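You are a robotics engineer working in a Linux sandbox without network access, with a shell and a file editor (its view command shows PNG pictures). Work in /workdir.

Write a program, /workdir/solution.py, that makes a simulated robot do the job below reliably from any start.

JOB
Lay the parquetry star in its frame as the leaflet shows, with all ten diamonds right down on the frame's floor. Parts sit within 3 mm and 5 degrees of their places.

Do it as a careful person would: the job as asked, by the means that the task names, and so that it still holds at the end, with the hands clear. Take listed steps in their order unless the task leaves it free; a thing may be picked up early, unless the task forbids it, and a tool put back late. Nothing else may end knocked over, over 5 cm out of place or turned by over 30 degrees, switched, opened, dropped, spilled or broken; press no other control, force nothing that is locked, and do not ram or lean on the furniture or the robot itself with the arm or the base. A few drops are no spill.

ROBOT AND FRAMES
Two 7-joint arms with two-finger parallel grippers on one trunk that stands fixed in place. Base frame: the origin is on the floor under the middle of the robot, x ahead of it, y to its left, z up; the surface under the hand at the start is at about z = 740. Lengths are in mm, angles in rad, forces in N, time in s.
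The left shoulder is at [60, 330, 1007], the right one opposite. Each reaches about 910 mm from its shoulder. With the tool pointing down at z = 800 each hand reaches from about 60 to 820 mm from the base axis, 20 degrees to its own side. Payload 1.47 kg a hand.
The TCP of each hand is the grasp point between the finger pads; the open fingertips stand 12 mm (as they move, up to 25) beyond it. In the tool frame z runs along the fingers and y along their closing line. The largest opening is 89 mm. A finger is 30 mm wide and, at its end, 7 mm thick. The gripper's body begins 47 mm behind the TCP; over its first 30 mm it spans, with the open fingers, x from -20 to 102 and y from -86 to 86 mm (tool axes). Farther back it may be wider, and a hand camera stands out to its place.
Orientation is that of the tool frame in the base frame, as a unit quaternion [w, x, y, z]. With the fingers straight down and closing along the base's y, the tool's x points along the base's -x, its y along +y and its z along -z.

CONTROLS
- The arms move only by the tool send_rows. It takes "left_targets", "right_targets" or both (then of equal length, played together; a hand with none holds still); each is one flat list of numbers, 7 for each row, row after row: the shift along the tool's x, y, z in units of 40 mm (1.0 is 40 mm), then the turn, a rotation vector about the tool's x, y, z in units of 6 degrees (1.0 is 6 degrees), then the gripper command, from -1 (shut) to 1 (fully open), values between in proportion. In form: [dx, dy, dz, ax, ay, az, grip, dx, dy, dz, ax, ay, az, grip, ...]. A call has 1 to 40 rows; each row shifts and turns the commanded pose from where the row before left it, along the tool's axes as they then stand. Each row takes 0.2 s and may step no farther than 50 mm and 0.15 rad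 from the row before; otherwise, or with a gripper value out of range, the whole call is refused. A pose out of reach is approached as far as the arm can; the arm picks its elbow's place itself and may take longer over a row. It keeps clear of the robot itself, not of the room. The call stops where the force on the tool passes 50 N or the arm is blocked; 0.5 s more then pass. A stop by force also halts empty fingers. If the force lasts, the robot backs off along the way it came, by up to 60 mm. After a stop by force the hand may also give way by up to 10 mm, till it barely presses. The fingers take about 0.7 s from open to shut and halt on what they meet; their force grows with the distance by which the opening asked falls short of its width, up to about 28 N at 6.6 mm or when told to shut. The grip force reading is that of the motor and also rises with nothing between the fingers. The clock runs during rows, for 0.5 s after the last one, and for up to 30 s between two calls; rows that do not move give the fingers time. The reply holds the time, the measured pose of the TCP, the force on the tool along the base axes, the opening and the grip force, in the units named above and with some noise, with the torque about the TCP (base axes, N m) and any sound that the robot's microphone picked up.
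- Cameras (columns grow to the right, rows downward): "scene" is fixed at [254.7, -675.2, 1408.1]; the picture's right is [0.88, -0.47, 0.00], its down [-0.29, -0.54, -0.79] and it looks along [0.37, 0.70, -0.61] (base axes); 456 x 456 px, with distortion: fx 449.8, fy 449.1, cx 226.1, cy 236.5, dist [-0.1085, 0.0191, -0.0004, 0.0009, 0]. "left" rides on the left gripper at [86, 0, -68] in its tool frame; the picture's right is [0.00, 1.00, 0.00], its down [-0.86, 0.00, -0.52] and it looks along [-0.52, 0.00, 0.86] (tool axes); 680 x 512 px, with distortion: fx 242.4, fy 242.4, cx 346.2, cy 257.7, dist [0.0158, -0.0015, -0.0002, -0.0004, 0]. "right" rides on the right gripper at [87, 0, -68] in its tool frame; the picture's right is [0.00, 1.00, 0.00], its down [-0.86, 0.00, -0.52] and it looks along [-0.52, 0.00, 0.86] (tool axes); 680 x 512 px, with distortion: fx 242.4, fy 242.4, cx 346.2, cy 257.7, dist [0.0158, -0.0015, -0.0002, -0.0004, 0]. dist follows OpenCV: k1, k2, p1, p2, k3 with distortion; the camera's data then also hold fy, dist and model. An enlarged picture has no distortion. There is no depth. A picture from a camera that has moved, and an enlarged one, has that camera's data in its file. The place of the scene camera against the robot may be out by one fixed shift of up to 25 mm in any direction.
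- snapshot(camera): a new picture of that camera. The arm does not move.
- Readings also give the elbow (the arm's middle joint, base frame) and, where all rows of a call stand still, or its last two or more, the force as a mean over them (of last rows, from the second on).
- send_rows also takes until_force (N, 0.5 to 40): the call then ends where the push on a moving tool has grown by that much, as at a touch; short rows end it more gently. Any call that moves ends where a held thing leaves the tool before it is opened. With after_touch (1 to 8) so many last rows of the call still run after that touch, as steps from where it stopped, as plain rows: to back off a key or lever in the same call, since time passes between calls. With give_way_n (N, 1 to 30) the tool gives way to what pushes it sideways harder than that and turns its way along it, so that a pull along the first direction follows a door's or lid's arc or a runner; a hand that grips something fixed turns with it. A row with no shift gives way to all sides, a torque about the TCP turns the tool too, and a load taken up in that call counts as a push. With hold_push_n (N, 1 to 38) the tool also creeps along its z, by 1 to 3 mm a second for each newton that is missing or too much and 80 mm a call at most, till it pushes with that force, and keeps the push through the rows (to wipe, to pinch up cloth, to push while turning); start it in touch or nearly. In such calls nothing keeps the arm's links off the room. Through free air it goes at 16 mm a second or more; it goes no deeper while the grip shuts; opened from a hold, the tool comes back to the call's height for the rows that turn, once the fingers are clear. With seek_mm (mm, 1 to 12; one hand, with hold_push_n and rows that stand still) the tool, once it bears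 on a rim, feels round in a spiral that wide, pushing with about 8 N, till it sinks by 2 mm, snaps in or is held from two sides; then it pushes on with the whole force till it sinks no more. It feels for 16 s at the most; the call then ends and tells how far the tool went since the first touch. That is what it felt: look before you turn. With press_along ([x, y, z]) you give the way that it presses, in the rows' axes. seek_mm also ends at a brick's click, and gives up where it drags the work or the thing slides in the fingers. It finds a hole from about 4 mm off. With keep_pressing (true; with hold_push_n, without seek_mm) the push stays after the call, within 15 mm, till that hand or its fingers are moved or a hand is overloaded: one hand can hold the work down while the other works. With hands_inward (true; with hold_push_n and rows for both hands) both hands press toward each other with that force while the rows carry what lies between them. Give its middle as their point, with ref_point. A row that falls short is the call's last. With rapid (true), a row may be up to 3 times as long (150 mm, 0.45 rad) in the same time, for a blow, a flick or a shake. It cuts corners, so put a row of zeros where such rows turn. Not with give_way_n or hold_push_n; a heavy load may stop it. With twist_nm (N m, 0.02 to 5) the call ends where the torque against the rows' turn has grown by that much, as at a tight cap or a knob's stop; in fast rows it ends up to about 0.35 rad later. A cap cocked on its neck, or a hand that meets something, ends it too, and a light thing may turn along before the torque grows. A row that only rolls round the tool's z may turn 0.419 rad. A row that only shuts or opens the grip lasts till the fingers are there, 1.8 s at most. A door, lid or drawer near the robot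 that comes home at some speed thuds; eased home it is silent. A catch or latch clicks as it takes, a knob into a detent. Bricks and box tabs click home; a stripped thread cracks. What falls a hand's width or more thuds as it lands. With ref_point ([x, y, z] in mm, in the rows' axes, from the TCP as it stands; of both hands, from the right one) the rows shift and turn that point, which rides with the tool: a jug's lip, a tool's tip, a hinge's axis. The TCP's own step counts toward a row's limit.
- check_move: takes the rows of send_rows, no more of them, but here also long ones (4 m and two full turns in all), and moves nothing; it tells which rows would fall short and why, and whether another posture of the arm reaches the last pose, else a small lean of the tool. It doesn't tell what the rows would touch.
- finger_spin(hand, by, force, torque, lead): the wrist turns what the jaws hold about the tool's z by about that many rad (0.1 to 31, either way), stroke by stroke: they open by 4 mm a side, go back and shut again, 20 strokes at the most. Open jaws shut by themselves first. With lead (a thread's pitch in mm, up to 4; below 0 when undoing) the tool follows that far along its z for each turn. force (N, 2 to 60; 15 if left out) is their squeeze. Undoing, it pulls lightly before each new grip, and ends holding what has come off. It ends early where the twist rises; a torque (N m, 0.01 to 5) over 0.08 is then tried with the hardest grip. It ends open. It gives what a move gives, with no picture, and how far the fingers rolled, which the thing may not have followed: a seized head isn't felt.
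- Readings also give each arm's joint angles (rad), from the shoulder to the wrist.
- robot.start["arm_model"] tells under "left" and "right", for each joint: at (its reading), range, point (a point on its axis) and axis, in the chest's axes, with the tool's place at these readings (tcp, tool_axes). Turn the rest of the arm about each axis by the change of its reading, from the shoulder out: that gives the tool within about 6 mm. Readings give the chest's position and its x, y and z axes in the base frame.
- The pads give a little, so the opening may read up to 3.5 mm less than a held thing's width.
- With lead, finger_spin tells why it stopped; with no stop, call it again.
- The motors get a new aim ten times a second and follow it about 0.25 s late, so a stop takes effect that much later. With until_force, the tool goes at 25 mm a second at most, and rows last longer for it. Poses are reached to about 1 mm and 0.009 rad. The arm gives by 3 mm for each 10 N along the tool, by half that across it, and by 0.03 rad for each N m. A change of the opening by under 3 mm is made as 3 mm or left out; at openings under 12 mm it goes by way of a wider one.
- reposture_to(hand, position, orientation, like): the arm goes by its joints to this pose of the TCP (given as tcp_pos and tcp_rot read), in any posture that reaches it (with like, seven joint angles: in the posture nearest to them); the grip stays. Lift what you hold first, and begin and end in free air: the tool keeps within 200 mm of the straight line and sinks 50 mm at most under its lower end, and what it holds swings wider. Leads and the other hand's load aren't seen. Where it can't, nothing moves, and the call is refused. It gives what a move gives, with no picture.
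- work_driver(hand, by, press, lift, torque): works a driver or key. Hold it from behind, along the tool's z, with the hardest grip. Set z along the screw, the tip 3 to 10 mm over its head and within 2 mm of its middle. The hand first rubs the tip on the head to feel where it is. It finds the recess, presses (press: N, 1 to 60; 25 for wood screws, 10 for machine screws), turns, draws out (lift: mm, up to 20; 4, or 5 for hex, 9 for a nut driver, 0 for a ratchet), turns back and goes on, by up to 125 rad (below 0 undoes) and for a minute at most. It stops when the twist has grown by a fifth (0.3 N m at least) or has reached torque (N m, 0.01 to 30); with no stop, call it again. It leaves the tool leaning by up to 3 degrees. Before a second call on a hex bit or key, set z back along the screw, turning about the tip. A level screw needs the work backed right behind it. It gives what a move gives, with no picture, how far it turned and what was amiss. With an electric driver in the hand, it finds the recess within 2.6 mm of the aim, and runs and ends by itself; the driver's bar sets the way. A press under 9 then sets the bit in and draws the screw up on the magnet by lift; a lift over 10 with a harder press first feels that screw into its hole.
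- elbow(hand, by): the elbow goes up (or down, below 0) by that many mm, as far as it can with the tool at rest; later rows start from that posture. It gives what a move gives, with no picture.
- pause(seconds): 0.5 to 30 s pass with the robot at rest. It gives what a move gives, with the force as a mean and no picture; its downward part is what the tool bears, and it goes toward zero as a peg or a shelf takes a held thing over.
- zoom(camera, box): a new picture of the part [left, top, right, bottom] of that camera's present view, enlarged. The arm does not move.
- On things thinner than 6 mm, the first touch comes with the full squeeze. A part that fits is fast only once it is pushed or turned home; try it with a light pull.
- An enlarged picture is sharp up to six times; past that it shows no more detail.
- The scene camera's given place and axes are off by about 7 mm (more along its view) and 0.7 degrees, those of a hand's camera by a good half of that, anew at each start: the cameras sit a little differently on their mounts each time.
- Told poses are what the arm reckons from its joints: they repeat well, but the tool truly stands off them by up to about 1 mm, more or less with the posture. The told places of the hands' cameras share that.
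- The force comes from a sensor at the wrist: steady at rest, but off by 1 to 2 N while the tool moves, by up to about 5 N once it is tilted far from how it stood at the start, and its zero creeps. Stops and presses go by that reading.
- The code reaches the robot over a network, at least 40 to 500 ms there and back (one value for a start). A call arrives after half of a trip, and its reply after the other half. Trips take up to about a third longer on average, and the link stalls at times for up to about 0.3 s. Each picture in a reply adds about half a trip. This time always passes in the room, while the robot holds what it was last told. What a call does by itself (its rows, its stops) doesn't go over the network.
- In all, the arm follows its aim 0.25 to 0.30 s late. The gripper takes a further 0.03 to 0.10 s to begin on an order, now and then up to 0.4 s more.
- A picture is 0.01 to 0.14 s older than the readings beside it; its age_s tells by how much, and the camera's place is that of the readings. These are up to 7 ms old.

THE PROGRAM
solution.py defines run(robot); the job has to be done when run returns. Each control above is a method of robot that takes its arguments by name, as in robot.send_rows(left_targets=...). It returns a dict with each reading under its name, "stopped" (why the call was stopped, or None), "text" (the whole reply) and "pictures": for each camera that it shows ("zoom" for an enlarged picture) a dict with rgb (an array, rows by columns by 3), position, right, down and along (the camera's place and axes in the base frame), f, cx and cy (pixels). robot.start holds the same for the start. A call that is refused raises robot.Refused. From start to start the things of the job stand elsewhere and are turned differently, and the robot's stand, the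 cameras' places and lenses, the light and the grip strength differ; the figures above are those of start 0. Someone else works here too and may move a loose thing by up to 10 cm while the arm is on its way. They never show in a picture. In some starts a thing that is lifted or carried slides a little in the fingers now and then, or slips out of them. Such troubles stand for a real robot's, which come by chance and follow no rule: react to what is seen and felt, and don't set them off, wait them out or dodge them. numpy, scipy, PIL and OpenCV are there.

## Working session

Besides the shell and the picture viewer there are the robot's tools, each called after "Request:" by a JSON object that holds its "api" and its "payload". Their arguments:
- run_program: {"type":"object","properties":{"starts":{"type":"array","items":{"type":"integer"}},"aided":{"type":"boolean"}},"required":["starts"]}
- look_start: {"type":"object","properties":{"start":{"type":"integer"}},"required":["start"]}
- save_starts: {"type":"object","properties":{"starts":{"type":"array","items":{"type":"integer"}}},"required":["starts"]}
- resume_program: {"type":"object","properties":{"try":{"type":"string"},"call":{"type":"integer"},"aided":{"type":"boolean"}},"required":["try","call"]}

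Start 0 reads:
time_s: 0.0
left_tcp_pos: [432.6, 164.9, 1045.4]
left_tcp_rot: [0.0, 0.0, 1.0, 0.0]
left_force: [0.0, 0.0, 0.0]
left_moment: [0.0, 0.0, 0.0]
left_finger_gap: 88.8
left_grip_force: 0.1
left_joint angles: [0.695, -0.251, -0.246, 2.07, -0.063, 1.316, -2.669]
left_elbow: [50.0, 354.9, 1302.9]
right_tcp_pos: [437.4, -152.9, 1066.4]
right_tcp_rot: [0.002, 0.001, 1.0, 0.0]
right_force: [0.0, 0.0, 0.0]
right_moment: [0.0, 0.0, 0.0]
right_finger_gap: 88.8
right_grip_force: 0.1
right_joint angles: [1.501, -0.374, -0.887, 1.972, -0.291, 1.415, -2.445]
right_elbow: [94.7, -409.1, 1291.8]
chest position: [-0.0, 0.1, 1007.0]
chest axes: [[1.0, 0.0, 0.0], [0.0, 1.0, 0.0], [0.0, 0.0, 1.0]]
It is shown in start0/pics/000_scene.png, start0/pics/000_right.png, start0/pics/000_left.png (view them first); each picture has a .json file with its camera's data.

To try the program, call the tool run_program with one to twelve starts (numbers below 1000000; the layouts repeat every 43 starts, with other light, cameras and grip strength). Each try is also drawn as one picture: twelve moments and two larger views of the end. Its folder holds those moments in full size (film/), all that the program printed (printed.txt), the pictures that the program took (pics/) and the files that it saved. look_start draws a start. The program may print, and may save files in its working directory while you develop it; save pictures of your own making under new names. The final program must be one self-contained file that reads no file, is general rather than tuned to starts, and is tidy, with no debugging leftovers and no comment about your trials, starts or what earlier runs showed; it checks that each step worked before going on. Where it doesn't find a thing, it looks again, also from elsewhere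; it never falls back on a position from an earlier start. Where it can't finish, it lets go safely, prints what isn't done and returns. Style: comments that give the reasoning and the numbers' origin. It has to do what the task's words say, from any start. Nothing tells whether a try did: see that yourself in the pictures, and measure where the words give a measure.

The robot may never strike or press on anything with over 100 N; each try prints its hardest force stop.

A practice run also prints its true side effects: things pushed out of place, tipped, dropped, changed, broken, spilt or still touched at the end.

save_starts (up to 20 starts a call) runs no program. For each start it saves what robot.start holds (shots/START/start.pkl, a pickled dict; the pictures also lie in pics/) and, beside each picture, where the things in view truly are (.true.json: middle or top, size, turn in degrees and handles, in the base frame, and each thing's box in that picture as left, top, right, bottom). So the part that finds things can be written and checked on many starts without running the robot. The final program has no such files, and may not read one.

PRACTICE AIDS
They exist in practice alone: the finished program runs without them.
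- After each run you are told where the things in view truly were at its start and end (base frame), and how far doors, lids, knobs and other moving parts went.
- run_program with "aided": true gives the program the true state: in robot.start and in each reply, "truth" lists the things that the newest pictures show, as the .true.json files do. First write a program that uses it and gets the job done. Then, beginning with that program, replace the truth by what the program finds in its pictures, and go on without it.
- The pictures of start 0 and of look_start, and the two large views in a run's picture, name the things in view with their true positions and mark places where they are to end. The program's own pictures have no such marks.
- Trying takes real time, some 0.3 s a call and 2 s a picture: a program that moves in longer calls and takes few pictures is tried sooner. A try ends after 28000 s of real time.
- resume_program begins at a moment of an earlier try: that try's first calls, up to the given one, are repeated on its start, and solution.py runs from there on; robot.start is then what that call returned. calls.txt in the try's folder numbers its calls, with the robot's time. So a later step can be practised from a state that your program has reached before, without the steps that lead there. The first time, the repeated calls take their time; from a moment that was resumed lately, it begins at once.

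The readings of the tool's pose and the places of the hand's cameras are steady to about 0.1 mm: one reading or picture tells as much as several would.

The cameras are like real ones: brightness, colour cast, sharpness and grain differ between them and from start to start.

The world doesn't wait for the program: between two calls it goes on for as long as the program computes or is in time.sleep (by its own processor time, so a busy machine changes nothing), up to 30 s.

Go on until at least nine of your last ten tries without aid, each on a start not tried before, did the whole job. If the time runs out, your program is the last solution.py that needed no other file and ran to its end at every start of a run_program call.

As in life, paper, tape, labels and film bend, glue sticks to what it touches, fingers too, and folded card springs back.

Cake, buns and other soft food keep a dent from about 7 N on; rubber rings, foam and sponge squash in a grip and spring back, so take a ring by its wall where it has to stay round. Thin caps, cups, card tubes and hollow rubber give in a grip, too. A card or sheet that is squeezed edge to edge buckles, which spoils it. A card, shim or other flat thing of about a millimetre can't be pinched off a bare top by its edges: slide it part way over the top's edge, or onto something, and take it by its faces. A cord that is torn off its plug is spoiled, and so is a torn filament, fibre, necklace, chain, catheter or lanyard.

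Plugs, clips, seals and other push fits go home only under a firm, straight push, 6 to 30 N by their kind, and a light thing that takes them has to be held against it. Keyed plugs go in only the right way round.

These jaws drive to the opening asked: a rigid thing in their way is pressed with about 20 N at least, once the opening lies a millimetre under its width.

```bash
cd /workdir; ls -laR . | head -50; cat start0/pics/*.json; nproc; free -g; python3 -c "import numpy, scipy, cv2, PIL; print(numpy.__version__, scipy.__version__, cv2.__version__, PIL.__version__)"; python3 --version
```

```text
.:
total 16
drwxr-xr-x  4 agent agent 4096 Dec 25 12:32 .
drwxr-xr-x 22 root  root  4096 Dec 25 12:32 ..
drwxr-xr-x  2 agent agent 4096 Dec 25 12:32 pics
drwxr-xr-x  3 agent agent 4096 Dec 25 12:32 start0

./pics:
total 8
drwxr-xr-x 2 agent agent 4096 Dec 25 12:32 .
drwxr-xr-x 4 agent agent 4096 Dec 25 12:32 ..

./start0:
total 12
drwxr-xr-x 3 agent agent 4096 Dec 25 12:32 .
drwxr-xr-x 4 agent agent 4096 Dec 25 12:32 ..
drwxr-xr-x 2 agent agent 4096 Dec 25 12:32 pics

./start0/pics:
total 1204
drwxr-xr-x 2 agent agent   4096 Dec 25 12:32 .
drwxr-xr-x 3 agent agent   4096 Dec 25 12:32 ..
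-rw-r--r-- 1 agent agent    271 Jan  1  1970 000_left.json
-rw-r--r-- 1 agent agent 441999 Jan  1  1970 000_left.png
-rw-r--r-- 1 agent agent    275 Jan  1  1970 000_right.json
-rw-r--r-- 1 agent agent 424788 Jan  1  1970 000_right.png
-rw-r--r-- 1 agent agent    273 Jan  1  1970 000_scene.json
-rw-r--r-- 1 agent agent 341865 Jan  1  1970 000_scene.png
{"position": [344.9, 165.3, 1113.8], "right": [0.0002, 1.0, -0.0004], "down": [0.8549, 0.0, 0.5188], "along": [0.5188, -0.0004, -0.8549], "f": 242.4, "cx": 346.2, "cy": 257.7, "fy": 242.4, "dist": [0.0158, -0.0015, -0.0002, -0.0004, 0], "model": "radial", "age_s": 0.124}{"position": [350.4, -153.7, 1133.7], "right": [0.0015, 1.0, -0.0002], "down": [0.8535, -0.0011, 0.5211], "along": [0.5211, -0.001, -0.8535], "f": 242.4, "cx": 346.2, "cy": 257.7, "fy": 242.4, "dist": [0.0158, -0.0015, -0.0002, -0.0004, 0], "model": "radial", "age_s": 0.117}{"position": [254.7, -675.2, 1408.1], "right": [0.882, -0.4712, 0.0], "down": [-0.2872, -0.5377, -0.7927], "along": [0.3735, 0.6992, -0.6096], "f": 449.8, "cx": 226.1, "cy": 236.5, "fy": 449.1, "dist": [-0.1085, 0.0191, -0.0004, 0.0009, 0], "model": "radial", "age_s": 0.1}2
               total        used        free      shared  buff/cache   available
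Mem:               3           0           3           0           0           3
Swap:              0           0           0
2.3.5 1.16.1 4.12.0 12.3.0
Python 3.13.15
```

View /workdir/start0/pics/000_scene.png

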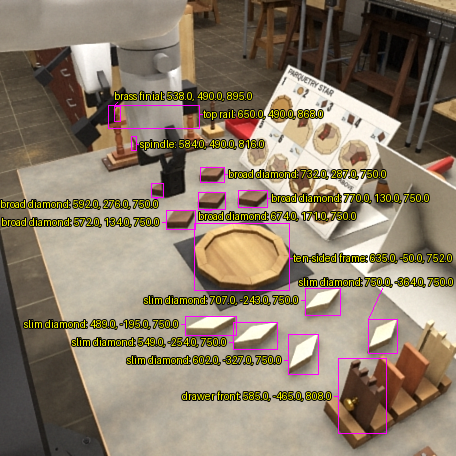

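View /workdir/start0/pics/000_right.png

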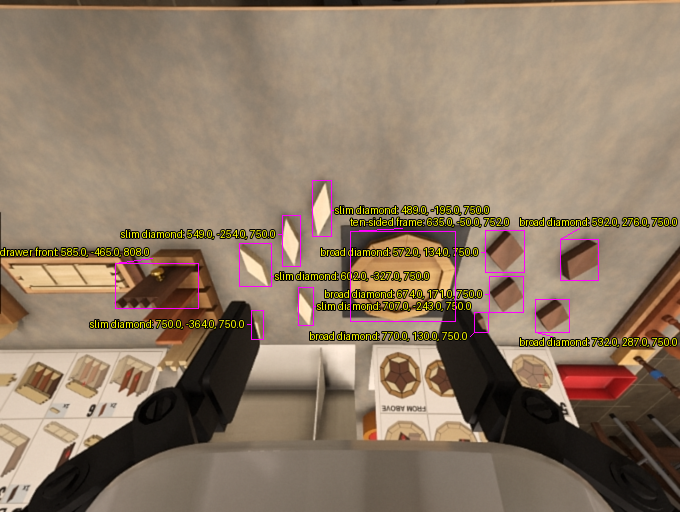

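View /workdir/start0/pics/000_left.png

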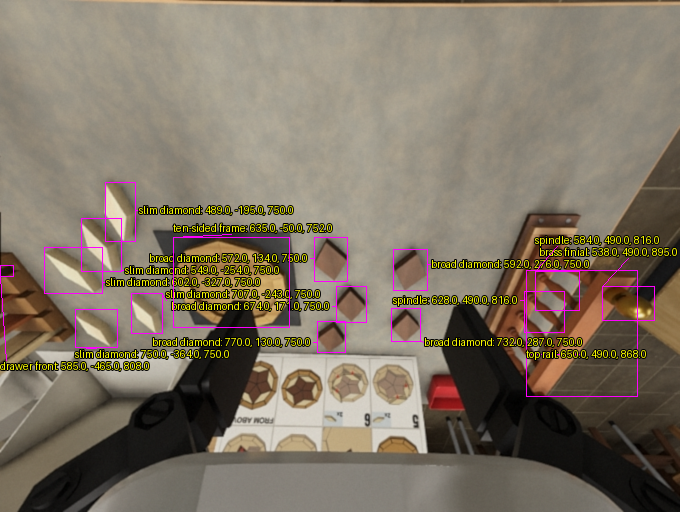

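Request:
{"api": "save_starts", "payload": {"starts": [0,1,2,3,4,5,6,7,8,9,10,11,12,13,14,15,16,17,18,19]}}

```text
shots/0: start.pkl, pics/000_scene.true.json, pics/000_right.true.json, pics/000_left.true.json
shots/1: start.pkl, pics/000_scene.true.json, pics/000_right.true.json, pics/000_left.true.json
shots/2: start.pkl, pics/000_scene.true.json, pics/000_right.true.json, pics/000_left.true.json
shots/3: start.pkl, pics/000_scene.true.json, pics/000_right.true.json, pics/000_left.true.json
shots/4: start.pkl, pics/000_scene.true.json, pics/000_right.true.json, pics/000_left.true.json
shots/5: start.pkl, pics/000_scene.true.json, pics/000_right.true.json, pics/000_left.true.json
shots/6: start.pkl, pics/000_scene.true.json, pics/000_right.true.json, pics/000_left.true.json
shots/7: start.pkl, pics/000_scene.true.json, pics/000_right.true.json, pics/000_left.true.json
shots/8: start.pkl, pics/000_scene.true.json, pics/000_right.true.json, pics/000_left.true.json
shots/9: start.pkl, pics/000_scene.true.json, pics/000_right.true.json, pics/000_left.true.json
shots/10: start.pkl, pics/000_scene.true.json, pics/000_right.true.json, pics/000_left.true.json
shots/11: start.pkl, pics/000_scene.true.json, pics/000_right.true.json, pics/000_left.true.json
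shots/12: start.pkl, pics/000_scene.true.json, pics/000_right.true.json, pics/000_left.true.json
shots/13: start.pkl, pics/000_scene.true.json, pics/000_right.true.json, pics/000_left.true.json
shots/14: start.pkl, pics/000_scene.true.json, pics/000_right.true.json, pics/000_left.true.json
shots/15: start.pkl, pics/000_scene.true.json, pics/000_right.true.json, pics/000_left.true.json
shots/16: start.pkl, pics/000_scene.true.json, pics/000_right.true.json, pics/000_left.true.json
shots/17: start.pkl, pics/000_scene.true.json, pics/000_right.true.json, pics/000_left.true.json
shots/18: start.pkl, pics/000_scene.true.json, pics/000_right.true.json, pics/000_left.true.json
shots/19: start.pkl, pics/000_scene.true.json, pics/000_right.true.json, pics/000_left.true.json
```

Request:
{"api": "look_start", "payload": {"start": 1}}

```text
time_s: 0.0
left_tcp_pos: [571.1, 346.2, 1037.1]
left_tcp_rot: [0.001, -0.003, 1.0, 0.0]
left_force: [0.0, 0.0, 0.0]
left_moment: [0.0, 0.0, 0.0]
left_finger_gap: 88.8
left_grip_force: 0.0
left_joint angles: [1.948, -0.857, -1.4, 1.646, -0.845, 1.649, -2.59]
left_elbow: [187.1, 511.9, 1204.9]
right_tcp_pos: [375.1, -113.4, 1066.0]
right_tcp_rot: [0.0, 0.0, 1.0, 0.0]
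right_force: [0.0, 0.0, 0.0]
right_moment: [0.0, 0.0, 0.0]
right_finger_gap: 88.8
right_grip_force: 0.0
right_joint angles: [0.833, -0.335, -0.192, 2.089, -0.063, 1.382, -2.48]
right_elbow: [35.1, -372.0, 1301.0]
chest position: [-0.2, -0.0, 1007.1]
chest axes: [[1.0, 0.0, 0.0], [0.0, 1.0, 0.0], [0.0, 0.0, 1.0]]
pictures: runs/002_start1/pics/000_scene.png, runs/002_start1/pics/000_right.png, runs/002_start1/pics/000_left.png
```

```bash
cd /workdir; ls -R shots/0 runs; for f in shots/0/pics/*.true.json; do echo $f; cat $f; echo; done; python3 -c "
import pickle
s=pickle.load(open('shots/0/start.pkl','rb'))
for k,v in s.items():
    if k=='pictures':
        for c,p in v.items(): print(c,{a:(b if a!='rgb' else b.shape) for a,b in p.items()})
    else: print(k,repr(v))
"
```

```text
runs:
002_start1

runs/002_start1:
pics

runs/002_start1/pics:
000_left.json
000_left.png
000_right.json
000_right.png
000_scene.json
000_scene.png

shots/0:
pics
start.pkl

shots/0/pics:
000_left.json
000_left.png
000_left.true.json
000_right.json
000_right.png
000_right.true.json
000_scene.json
000_scene.png
000_scene.true.json
shots/0/pics/000_left.true.json
{"time_s": 0.0, "things": [{"name": "broad diamond", "centre": [572.0, 134.0, 750.0], "size": [58.0, 80.0, 20.0], "yaw": -81.0, "tilt": 0, "foot_top_z": [740.0, 760.0], "box": [314, 237, 347, 281]}, {"name": "broad diamond", "centre": [592.0, 276.0, 750.0], "size": [58.0, 80.0, 20.0], "yaw": -98.0, "tilt": 0, "foot_top_z": [740.0, 760.0], "box": [393, 249, 427, 290]}, {"name": "broad diamond", "centre": [674.0, 171.0, 750.0], "size": [58.0, 80.0, 20.0], "yaw": -87.0, "tilt": 0, "foot_top_z": [740.0, 760.0], "box": [336, 286, 366, 322]}, {"name": "broad diamond", "centre": [770.0, 130.0, 750.0], "size": [58.0, 80.0, 20.0], "yaw": -99.0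, "tilt": 0, "foot_top_z": [740.0, 760.0], "box": [317, 321, 345, 352]}, {"name": "broad diamond", "centre": [732.0, 287.0, 750.0], "size": [58.0, 80.0, 20.0], "yaw": -86.0, "tilt": 0, "foot_top_z": [740.0, 760.0], "box": [391, 308, 420, 341]}, {"name": "slim diamond", "centre": [489.0, -195.0, 750.0], "size": [30.0, 93.0, 20.0], "yaw": -101.0, "tilt": 0, "foot_top_z": [740.0, 760.0], "box": [105, 182, 135, 241]}, {"name": "slim diamond", "centre": [549.0, -254.0, 750.0], "size": [30.0, 93.0, 20.0], "yaw": -88.0, "tilt": 0, "foot_top_z": [740.0, 760.0], "box": [81, 218, 121, 271]}, {"name": "slim diamond", "centre": [602.0, -327.0, 750.0], "size": [30.0, 93.0, 20.0], "yaw": -67.0, "tilt": 0, "foot_top_z": [740.0, 760.0], "box": [44, 247, 102, 293]}, {"name": "slim diamond", "centre": [707.0, -243.0, 750.0], "size": [30.0, 93.0, 20.0], "yaw": -83.0, "tilt": 0, "foot_top_z": [740.0, 760.0], "box": [131, 293, 162, 333]}, {"name": "slim diamond", "centre": [750.0, -364.0, 750.0], "size": [30.0, 93.0, 20.0], "yaw": -75.0, "tilt": 0, "foot_top_z": [740.0, 760.0], "box": [75, 309, 117, 347]}, {"name": "brass finial", "centre": [538.0, 490.0, 895.0], "size": [26.0, 26.0, 40.0], "yaw": -180.0, "tilt": 0, "foot_top_z": [875.0, 915.0], "box": [602, 286, 654, 320]}, {"name": "ten-sided frame", "centre": [635.0, -50.0, 752.0], "size": [196.0, 206.0, 18.0], "yaw": -90.0, "tilt": 0, "foot_top_z": [743.0, 761.0], "box": [173, 237, 289, 327]}, {"name": "spindle", "centre": [584.0, 490.0, 816.0], "size": [16.0, 16.0, 106.0], "yaw": -180.0, "tilt": 0, "foot_top_z": [763.0, 868.0], "box": [535, 271, 579, 310]}, {"name": "top rail", "centre": [650.0, 490.0, 868.0], "size": [270.0, 30.0, 14.0], "yaw": 180.0, "tilt": 0, "foot_top_z": [861.0, 875.0], "box": [526, 270, 637, 396]}, {"name": "drawer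 front", "centre": [585.0, -465.0, 808.0], "size": [31.0, 56.0, 119.0], "yaw": 0.0, "tilt": 0, "foot_top_z": [748.0, 867.0], "box": [0, 265, 13, 276]}, {"name": "spindle", "centre": [628.0, 490.0, 816.0], "size": [16.0, 16.0, 106.0], "yaw": 180.0, "tilt": 0, "foot_top_z": [763.0, 868.0], "box": [524, 291, 564, 332]}]}
shots/0/pics/000_right.true.json
{"time_s": 0.0, "things": [{"name": "broad diamond", "centre": [572.0, 134.0, 750.0], "size": [58.0, 80.0, 20.0], "yaw": -81.0, "tilt": 0, "foot_top_z": [740.0, 760.0], "box": [485, 230, 524, 272]}, {"name": "broad diamond", "centre": [592.0, 276.0, 750.0], "size": [58.0, 80.0, 20.0], "yaw": -98.0, "tilt": 0, "foot_top_z": [740.0, 760.0], "box": [560, 239, 598, 280]}, {"name": "broad diamond", "centre": [674.0, 171.0, 750.0], "size": [58.0, 80.0, 20.0], "yaw": -87.0, "tilt": 0, "foot_top_z": [740.0, 760.0], "box": [489, 276, 523, 312]}, {"name": "broad diamond", "centre": [770.0, 130.0, 750.0], "size": [58.0, 80.0, 20.0], "yaw": -99.0, "tilt": 0, "foot_top_z": [740.0, 760.0], "box": [474, 312, 488, 332]}, {"name": "broad diamond", "centre": [732.0, 287.0, 750.0], "size": [58.0, 80.0, 20.0], "yaw": -86.0, "tilt": 0, "foot_top_z": [740.0, 760.0], "box": [535, 299, 569, 332]}, {"name": "slim diamond", "centre": [489.0, -195.0, 750.0], "size": [30.0, 93.0, 20.0], "yaw": -101.0, "tilt": 0, "foot_top_z": [740.0, 760.0], "box": [312, 180, 331, 236]}, {"name": "slim diamond", "centre": [549.0, -254.0, 750.0], "size": [30.0, 93.0, 20.0], "yaw": -88.0, "tilt": 0, "foot_top_z": [740.0, 760.0], "box": [282, 215, 300, 266]}, {"name": "slim diamond", "centre": [602.0, -327.0, 750.0], "size": [30.0, 93.0, 20.0], "yaw": -67.0, "tilt": 0, "foot_top_z": [740.0, 760.0], "box": [239, 243, 271, 286]}, {"name": "slim diamond", "centre": [707.0, -243.0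, 750.0], "size": [30.0, 93.0, 20.0], "yaw": -83.0, "tilt": 0, "foot_top_z": [740.0, 760.0], "box": [298, 287, 313, 325]}, {"name": "slim diamond", "centre": [750.0, -364.0, 750.0], "size": [30.0, 93.0, 20.0], "yaw": -75.0, "tilt": 0, "foot_top_z": [740.0, 760.0], "box": [251, 310, 263, 339]}, {"name": "brass finial", "centre": [538.0, 490.0, 895.0], "size": [26.0, 26.0, 40.0], "yaw": -180.0, "tilt": 0, "foot_top_z": [875.0, 915.0]}, {"name": "ten-sided frame", "centre": [635.0, -50.0, 752.0], "size": [196.0, 206.0, 18.0], "yaw": -90.0, "tilt": 0, "foot_top_z": [743.0, 761.0], "box": [350, 231, 455, 321]}, {"name": "spindle", "centre": [584.0, 490.0, 816.0], "size": [16.0, 16.0, 106.0], "yaw": -180.0, "tilt": 0, "foot_top_z": [763.0, 868.0]}, {"name": "top rail", "centre": [650.0, 490.0, 868.0], "size": [270.0, 30.0, 14.0], "yaw": 180.0, "tilt": 0, "foot_top_z": [861.0, 875.0]}, {"name": "drawer front", "centre": [585.0, -465.0, 808.0], "size": [31.0, 56.0, 119.0], "yaw": 0.0, "tilt": 0, "foot_top_z": [748.0, 867.0], "box": [115, 263, 198, 308]}, {"name": "spindle", "centre": [628.0, 490.0, 816.0], "size": [16.0, 16.0, 106.0], "yaw": 180.0, "tilt": 0, "foot_top_z": [763.0, 868.0]}]}
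shots/0/pics/000_scene.true.json
{"time_s": 0.0, "things": [{"name": "broad diamond", "centre": [572.0, 134.0, 750.0], "size": [58.0, 80.0, 20.0], "yaw": -81.0, "tilt": 0, "foot_top_z": [740.0, 760.0], "box": [166, 210, 195, 229]}, {"name": "broad diamond", "centre": [592.0, 276.0, 750.0], "size": [58.0, 80.0, 20.0], "yaw": -98.0, "tilt": 0, "foot_top_z": [740.0, 760.0], "box": [151, 183, 163, 197]}, {"name": "broad diamond", "centre": [674.0, 171.0, 750.0], "size": [58.0, 80.0, 20.0], "yaw": -87.0, "tilt": 0, "foot_top_z": [740.0, 760.0], "box": [198, 192, 225, 209]}, {"name": "broad diamond", "centre": [770.0, 130.0, 750.0], "size": [58.0, 80.0, 20.0], "yaw": -99.0, "tilt": 0, "foot_top_z": [740.0, 760.0], "box": [238, 190, 267, 207]}, {"name": "broad diamond", "centre": [732.0, 287.0, 750.0], "size": [58.0, 80.0, 20.0], "yaw": -86.0, "tilt": 0, "foot_top_z": [740.0, 760.0], "box": [200, 167, 224, 182]}, {"name": "slim diamond", "centre": [489.0, -195.0, 750.0], "size": [30.0, 93.0, 20.0], "yaw": -101.0, "tilt": 0, "foot_top_z": [740.0, 760.0], "box": [185, 316, 236, 335]}, {"name": "slim diamond", "centre": [549.0, -254.0, 750.0], "size": [30.0, 93.0, 20.0], "yaw": -88.0, "tilt": 0, "foot_top_z": [740.0, 760.0], "box": [233, 322, 277, 349]}, {"name": "slim diamond", "centre": [602.0, -327.0, 750.0], "size": [30.0, 93.0, 20.0], "yaw": -67.0, "tilt": 0, "foot_top_z": [740.0, 760.0], "box": [288, 334, 318, 374]}, {"name": "slim diamond", "centre": [707.0, -243.0, 750.0], "size": [30.0, 93.0, 20.0], "yaw": -83.0, "tilt": 0, "foot_top_z": [740.0, 760.0], "box": [305, 288, 340, 315]}, {"name": "slim diamond", "centre": [750.0, -364.0, 750.0], "size": [30.0, 93.0, 20.0], "yaw": -75.0, "tilt": 0, "foot_top_z": [740.0, 760.0], "box": [368, 319, 397, 353]}, {"name": "brass finial",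 "centre": [538.0, 490.0, 895.0], "size": [26.0, 26.0, 40.0], "yaw": -180.0, "tilt": 0, "foot_top_z": [875.0, 915.0], "box": [114, 106, 120, 121]}, {"name": "ten-sided frame", "centre": [635.0, -50.0, 752.0], "size": [196.0, 206.0, 18.0], "yaw": -90.0, "tilt": 0, "foot_top_z": [743.0, 761.0], "box": [194, 223, 289, 290]}, {"name": "spindle", "centre": [584.0, 490.0, 816.0], "size": [16.0, 16.0, 106.0], "yaw": -180.0, "tilt": 0, "foot_top_z": [763.0, 868.0], "box": [131, 136, 136, 150]}, {"name": "top rail", "centre": [650.0, 490.0, 868.0], "size": [270.0, 30.0, 14.0], "yaw": 180.0, "tilt": 0, "foot_top_z": [861.0, 875.0], "box": [108, 105, 199, 128]}, {"name": "drawer front", "centre": [585.0, -465.0, 808.0], "size": [31.0, 56.0, 119.0], "yaw": 0.0, "tilt": 0, "foot_top_z": [748.0, 867.0], "box": [338, 358, 386, 433]}, {"name": "spindle", "centre": [628.0, 490.0, 816.0], "size": [16.0, 16.0, 106.0], "yaw": 180.0, "tilt": 0, "foot_top_z": [763.0, 868.0]}]}
stopped None
text 'time_s: 0.0\nleft_tcp_pos: [432.6, 164.9, 1045.4]\nleft_tcp_rot: [0.0, 0.0, 1.0, 0.0]\nleft_force: [0.0, 0.0, 0.0]\nleft_moment: [0.0, 0.0, 0.0]\nleft_finger_gap: 88.8\nleft_grip_force: 0.1\nleft_joint angles: [0.695, -0.251, -0.246, 2.07, -0.063, 1.316, -2.669]\nleft_elbow: [50.0, 354.9, 1302.9]\nright_tcp_pos: [437.4, -152.9, 1066.4]\nright_tcp_rot: [0.002, 0.001, 1.0, 0.0]\nright_force: [0.0, 0.0, 0.0]\nright_moment: [0.0, 0.0, 0.0]\nright_finger_gap: 88.8\nright_grip_force: 0.1\nright_joint angles: [1.501, -0.374, -0.887, 1.972, -0.291, 1.415, -2.445]\nright_elbow: [94.7, -409.1, 1291.8]\nchest position: [-0.0, 0.1, 1007.0]\nchest axes: [[1.0, 0.0, 0.0], [0.0, 1.0, 0.0], [0.0, 0.0, 1.0]]'
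time_s 0.0
left_tcp_pos [432.6, 164.9, 1045.4]
left_tcp_rot [0.0, 0.0, 1.0, 0.0]
left_force [0.0, 0.0, 0.0]
left_moment [0.0, 0.0, 0.0]
left_finger_gap 88.8
left_grip_force 0.1
left_joint angles [0.695, -0.251, -0.246, 2.07, -0.063, 1.316, -2.669]
left_elbow [50.0, 354.9, 1302.9]
right_tcp_pos [437.4, -152.9, 1066.4]
right_tcp_rot [0.002, 0.001, 1.0, 0.0]
right_force [0.0, 0.0, 0.0]
right_moment [0.0, 0.0, 0.0]
right_finger_gap 88.8
right_grip_force 0.1
right_joint angles [1.501, -0.374, -0.887, 1.972, -0.291, 1.415, -2.445]
right_elbow [94.7, -409.1, 1291.8]
chest position [-0.0, 0.1, 1007.0]
chest axes [[1.0, 0.0, 0.0], [0.0, 1.0, 0.0], [0.0, 0.0, 1.0]]
scene {'position': array([ 254.7, -675.2, 1408.1]), 'right': array([ 0.882 , -0.4712,  0.    ]), 'down': array([-0.2872, -0.5377, -0.7927]), 'along': array([ 0.3735,  0.6992, -0.6096]), 'f': 449.8, 'cx': 226.1, 'cy': 236.5, 'fy': 449.1, 'dist': array([-0.1085,  0.0191, -0.0004,  0.0009,  0.    ]), 'model': 'radial', 'age_s': 0.1, 'rgb': (456, 456, 3)}
right {'position': array([ 350.4, -153.7, 1133.7]), 'right': array([ 1.5e-03,  1.0e+00, -2.0e-04]), 'down': array([ 0.8535, -0.0011,  0.5211]), 'along': array([ 0.5211, -0.001 , -0.8535]), 'f': 242.4, 'cx': 346.2, 'cy': 257.7, 'fy': 242.4, 'dist': array([ 0.0158, -0.0015, -0.0002, -0.0004,  0.    ]), 'model': 'radial', 'age_s': 0.117, 'rgb': (512, 680, 3)}
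left {'position': array([ 344.9,  165.3, 1113.8]), 'right': array([ 2.e-04,  1.e+00, -4.e-04]), 'down': array([0.8549, 0.    , 0.5188]), 'along': array([ 5.188e-01, -4.000e-04, -8.549e-01]), 'f': 242.4, 'cx': 346.2, 'cy': 257.7, 'fy': 242.4, 'dist': array([ 0.0158, -0.0015, -0.0002, -0.0004,  0.    ]), 'model': 'radial', 'age_s': 0.124, 'rgb': (512, 680, 3)}
arm_model {'left': {'at': [0.69447, -0.25098, -0.24522, 2.06909, -0.06248, 1.31685, -2.66878], 'range': [[-3.05433, 3.05433], [-2.02458, 2.05949], [-3.05433, 3.05433], [-0.05236, 3.15905], [-3.05433, 3.05433], [-1.65806, 3.10669], [-3.05433, 3.05433]], 'point': [[60.0, 330.0, 0.0], [60.0, 330.0, 0.0], [4.1, 376.6, 283.8], [50.1, 354.8, 296.5], [364.9, 199.4, 285.3], [364.9, 199.4, 285.3], [432.5, 164.9, 188.3]], 'axis': [[0.0, 0.0, -1.0], [0.64, 0.7684, 0.0], [0.1909, -0.159, -0.9687], [0.4401, 0.8959, -0.0603], [-0.8619, 0.4404, 0.2513], [0.455, 0.8905, 0.0001], [0.0, -0.0001, 1.0]], 'slides': [False, False, False, False, False, False, False], 'tcp': [432.5, 164.9, 38.5], 'tool_axes': [[-1.0, -0.0004, 0.0], [-0.0004, 1.0, 0.0001], [0.0, 0.0001, -1.0]]}, 'right': {'at': [1.50098, -0.3735, -0.88733, 1.97292, -0.29182, 1.41511, -2.44608], 'range': [[-3.05433, 3.05433], [-2.02458, 2.05949], [-3.05433, 3.05433], [-0.05236, 3.15905], [-3.05433, 3.05433], [-1.65806, 3.10669], [-3.05433, 3.05433]], 'point': [[60.0, -330.0, 0.0], [60.0, -330.0, 0.0], [52.5, -436.7, 272.8], [95.3, -408.7, 284.9], [378.3, -201.9, 306.1], [378.3, -201.9, 306.1], [437.0, -153.1, 209.3]], 'axis': [[0.0, 0.0, 1.0], [-0.9976, 0.0697, 0.0], [-0.0254, -0.364, 0.9311], [-0.5797, 0.7641, 0.2829], [0.7594, 0.6325, -0.1523], [-0.6402, 0.7682, -0.0015], [0.0031, 0.0007, -1.0]], 'slides': [False, False, False, False, False, False, False], 'tcp': [437.5, -153.1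, 59.5], 'tool_axes': [[-1.0, 0.0009, -0.0031], [0.0009, 1.0, 0.0007], [0.0031, 0.0007, -1.0]]}}
```

View /workdir/runs/002_start1/pics/000_scene.png

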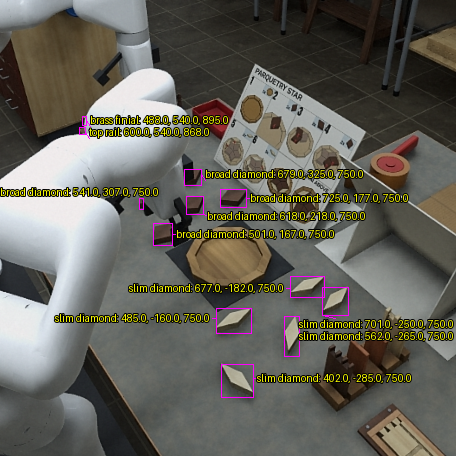

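Request:
{"api": "save_starts", "payload": {"starts": [20,21,22,23,24,25,26,27,28,29,30,31,32,33,34,35,36,37,38,39]}}

```text
shots/20: start.pkl, pics/000_scene.true.json, pics/000_right.true.json, pics/000_left.true.json
shots/21: start.pkl, pics/000_scene.true.json, pics/000_right.true.json, pics/000_left.true.json
shots/22: start.pkl, pics/000_scene.true.json, pics/000_right.true.json, pics/000_left.true.json
shots/23: start.pkl, pics/000_scene.true.json, pics/000_right.true.json, pics/000_left.true.json
shots/24: start.pkl, pics/000_scene.true.json, pics/000_right.true.json, pics/000_left.true.json
shots/25: start.pkl, pics/000_scene.true.json, pics/000_right.true.json, pics/000_left.true.json
shots/26: start.pkl, pics/000_scene.true.json, pics/000_right.true.json, pics/000_left.true.json
shots/27: start.pkl, pics/000_scene.true.json, pics/000_right.true.json, pics/000_left.true.json
shots/28: start.pkl, pics/000_scene.true.json, pics/000_right.true.json, pics/000_left.true.json
shots/29: start.pkl, pics/000_scene.true.json, pics/000_right.true.json, pics/000_left.true.json
shots/30: start.pkl, pics/000_scene.true.json, pics/000_right.true.json, pics/000_left.true.json
shots/31: start.pkl, pics/000_scene.true.json, pics/000_right.true.json, pics/000_left.true.json
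shots/32: start.pkl, pics/000_scene.true.json, pics/000_right.true.json, pics/000_left.true.json
shots/33: start.pkl, pics/000_scene.true.json, pics/000_right.true.json, pics/000_left.true.json
shots/34: start.pkl, pics/000_scene.true.json, pics/000_right.true.json, pics/000_left.true.json
shots/35: start.pkl, pics/000_scene.true.json, pics/000_right.true.json, pics/000_left.true.json
shots/36: start.pkl, pics/000_scene.true.json, pics/000_right.true.json, pics/000_left.true.json
shots/37: start.pkl, pics/000_scene.true.json, pics/000_right.true.json, pics/000_left.true.json
shots/38: start.pkl, pics/000_scene.true.json, pics/000_right.true.json, pics/000_left.true.json
shots/39: start.pkl, pics/000_scene.true.json, pics/000_right.true.json, pics/000_left.true.json
```

Request:
{"api": "save_starts", "payload": {"starts": [40,41,42,43,44,45]}}

```text
shots/40: start.pkl, pics/000_scene.true.json, pics/000_right.true.json, pics/000_left.true.json
shots/41: start.pkl, pics/000_scene.true.json, pics/000_right.true.json, pics/000_left.true.json
shots/42: start.pkl, pics/000_scene.true.json, pics/000_right.true.json, pics/000_left.true.json
shots/43: start.pkl, pics/000_scene.true.json, pics/000_right.true.json, pics/000_left.true.json
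shots/44: start.pkl, pics/000_scene.true.json, pics/000_right.true.json, pics/000_left.true.json
shots/45: start.pkl, pics/000_scene.true.json, pics/000_right.true.json, pics/000_left.true.json
```

```bash
cd /workdir; cat > solution.py <<'EOF'
import numpy as np
from PIL import Image
def run(robot):
    print([k for k in dir(robot) if not k.startswith('_')])
    print(robot.start.keys())
    for i,box in enumerate([[225,60,405,240],[240,75,320,155],[300,100,380,180],[230,125,310,205],[290,150,370,230],[190,205,300,315]]):
        r=robot.zoom(camera='scene',box=box)
        p=r['pictures']['zoom']
        print({k:v for k,v in p.items() if k!='rgb'},p['rgb'].shape, r['time_s'])
    print(r['text'])
EOF
```

```text
(no output)
```

Request:
{"api": "run_program", "payload": {"starts": [0], "aided": true}}

```text
start 0: the program crashed; ended at 0 s after 1 calls; force stops 0; side effects: none; picture: runs/005_start0/film.png
truly, at the start (base frame, mm): broad diamond middle [572.0, 134.0, 750.0], turned -81.0 degrees; broad diamond middle [592.0, 276.0, 750.0], turned -98.0 degrees; broad diamond middle [674.0, 171.0, 750.0], turned -87.0 degrees; broad diamond middle [770.0, 130.0, 750.0], turned -99.0 degrees; broad diamond middle [732.0, 287.0, 750.0], turned -86.0 degrees; slim diamond middle [489.0, -195.0, 750.0], turned -101.0 degrees; slim diamond middle [549.0, -254.0, 750.0], turned -88.0 degrees; slim diamond middle [602.0, -327.0, 750.0], turned -67.0 degrees; slim diamond middle [707.0, -243.0, 750.0], turned -83.0 degrees; slim diamond middle [750.0, -364.0, 750.0], turned -75.0 degrees; brass finial middle [538.0, 490.0, 895.0], turned -180.0 degrees; ten-sided frame middle [635.0, -50.0, 752.0], turned -90.0 degrees; spindle middle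 [584.0, 490.0, 816.0], turned -180.0 degrees; top rail middle [650.0, 490.0, 868.0], turned 180.0 degrees; drawer front middle [585.0, -465.0, 808.0], turned 0.0 degrees; spindle middle [628.0, 490.0, 816.0], turned 180.0 degrees
truly, at the end (base frame, mm): broad diamond middle [572.0, 134.0, 750.0], turned -81.0 degrees; broad diamond middle [592.0, 276.0, 750.0], turned -98.0 degrees; broad diamond middle [674.0, 171.0, 750.0], turned -87.0 degrees; broad diamond middle [770.0, 130.0, 750.0], turned -99.0 degrees; broad diamond middle [732.0, 287.0, 750.0], turned -86.0 degrees; slim diamond middle [489.0, -195.0, 750.0], turned -101.0 degrees; slim diamond middle [549.0, -254.0, 750.0], turned -88.0 degrees; slim diamond middle [602.0, -327.0, 750.0], turned -67.0 degrees; slim diamond middle [707.0, -243.0, 750.0], turned -83.0 degrees; slim diamond middle [750.0, -364.0, 750.0], turned -75.0 degrees; brass finial middle [538.0, 490.0, 895.0], turned -180.0 degrees; ten-sided frame middle [635.0, -50.0, 752.0], turned -90.0 degrees; spindle middle [584.0, 490.0, 816.0], turned -180.0 degrees; top rail middle [650.0, 490.0, 868.0], turned 180.0 degrees; drawer front middle [585.0, -465.0, 808.0], turned 0.0 degrees; spindle middle [628.0, 490.0, 816.0], turned 180.0 degrees
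['Refused', 'start']
dict_keys(['stopped', 'text', 'time_s', 'left_tcp_pos', 'left_tcp_rot', 'left_force', 'left_moment', 'left_finger_gap', 'left_grip_force', 'left_joint angles', 'left_elbow', 'right_tcp_pos', 'right_tcp_rot', 'right_force', 'right_moment', 'right_finger_gap', 'right_grip_force', 'right_joint angles', 'right_elbow', 'chest position', 'chest axes', 'truth', 'pictures', 'arm_model'])
Traceback (most recent call last):
  File "solution.py", line 9, in run
    print({k:v for k,v in p.items() if k!='rgb'},p['rgb'].shape, r['time_s'])
                                                                 ~^^^^^^^^^^
KeyError: 'time_s'
```

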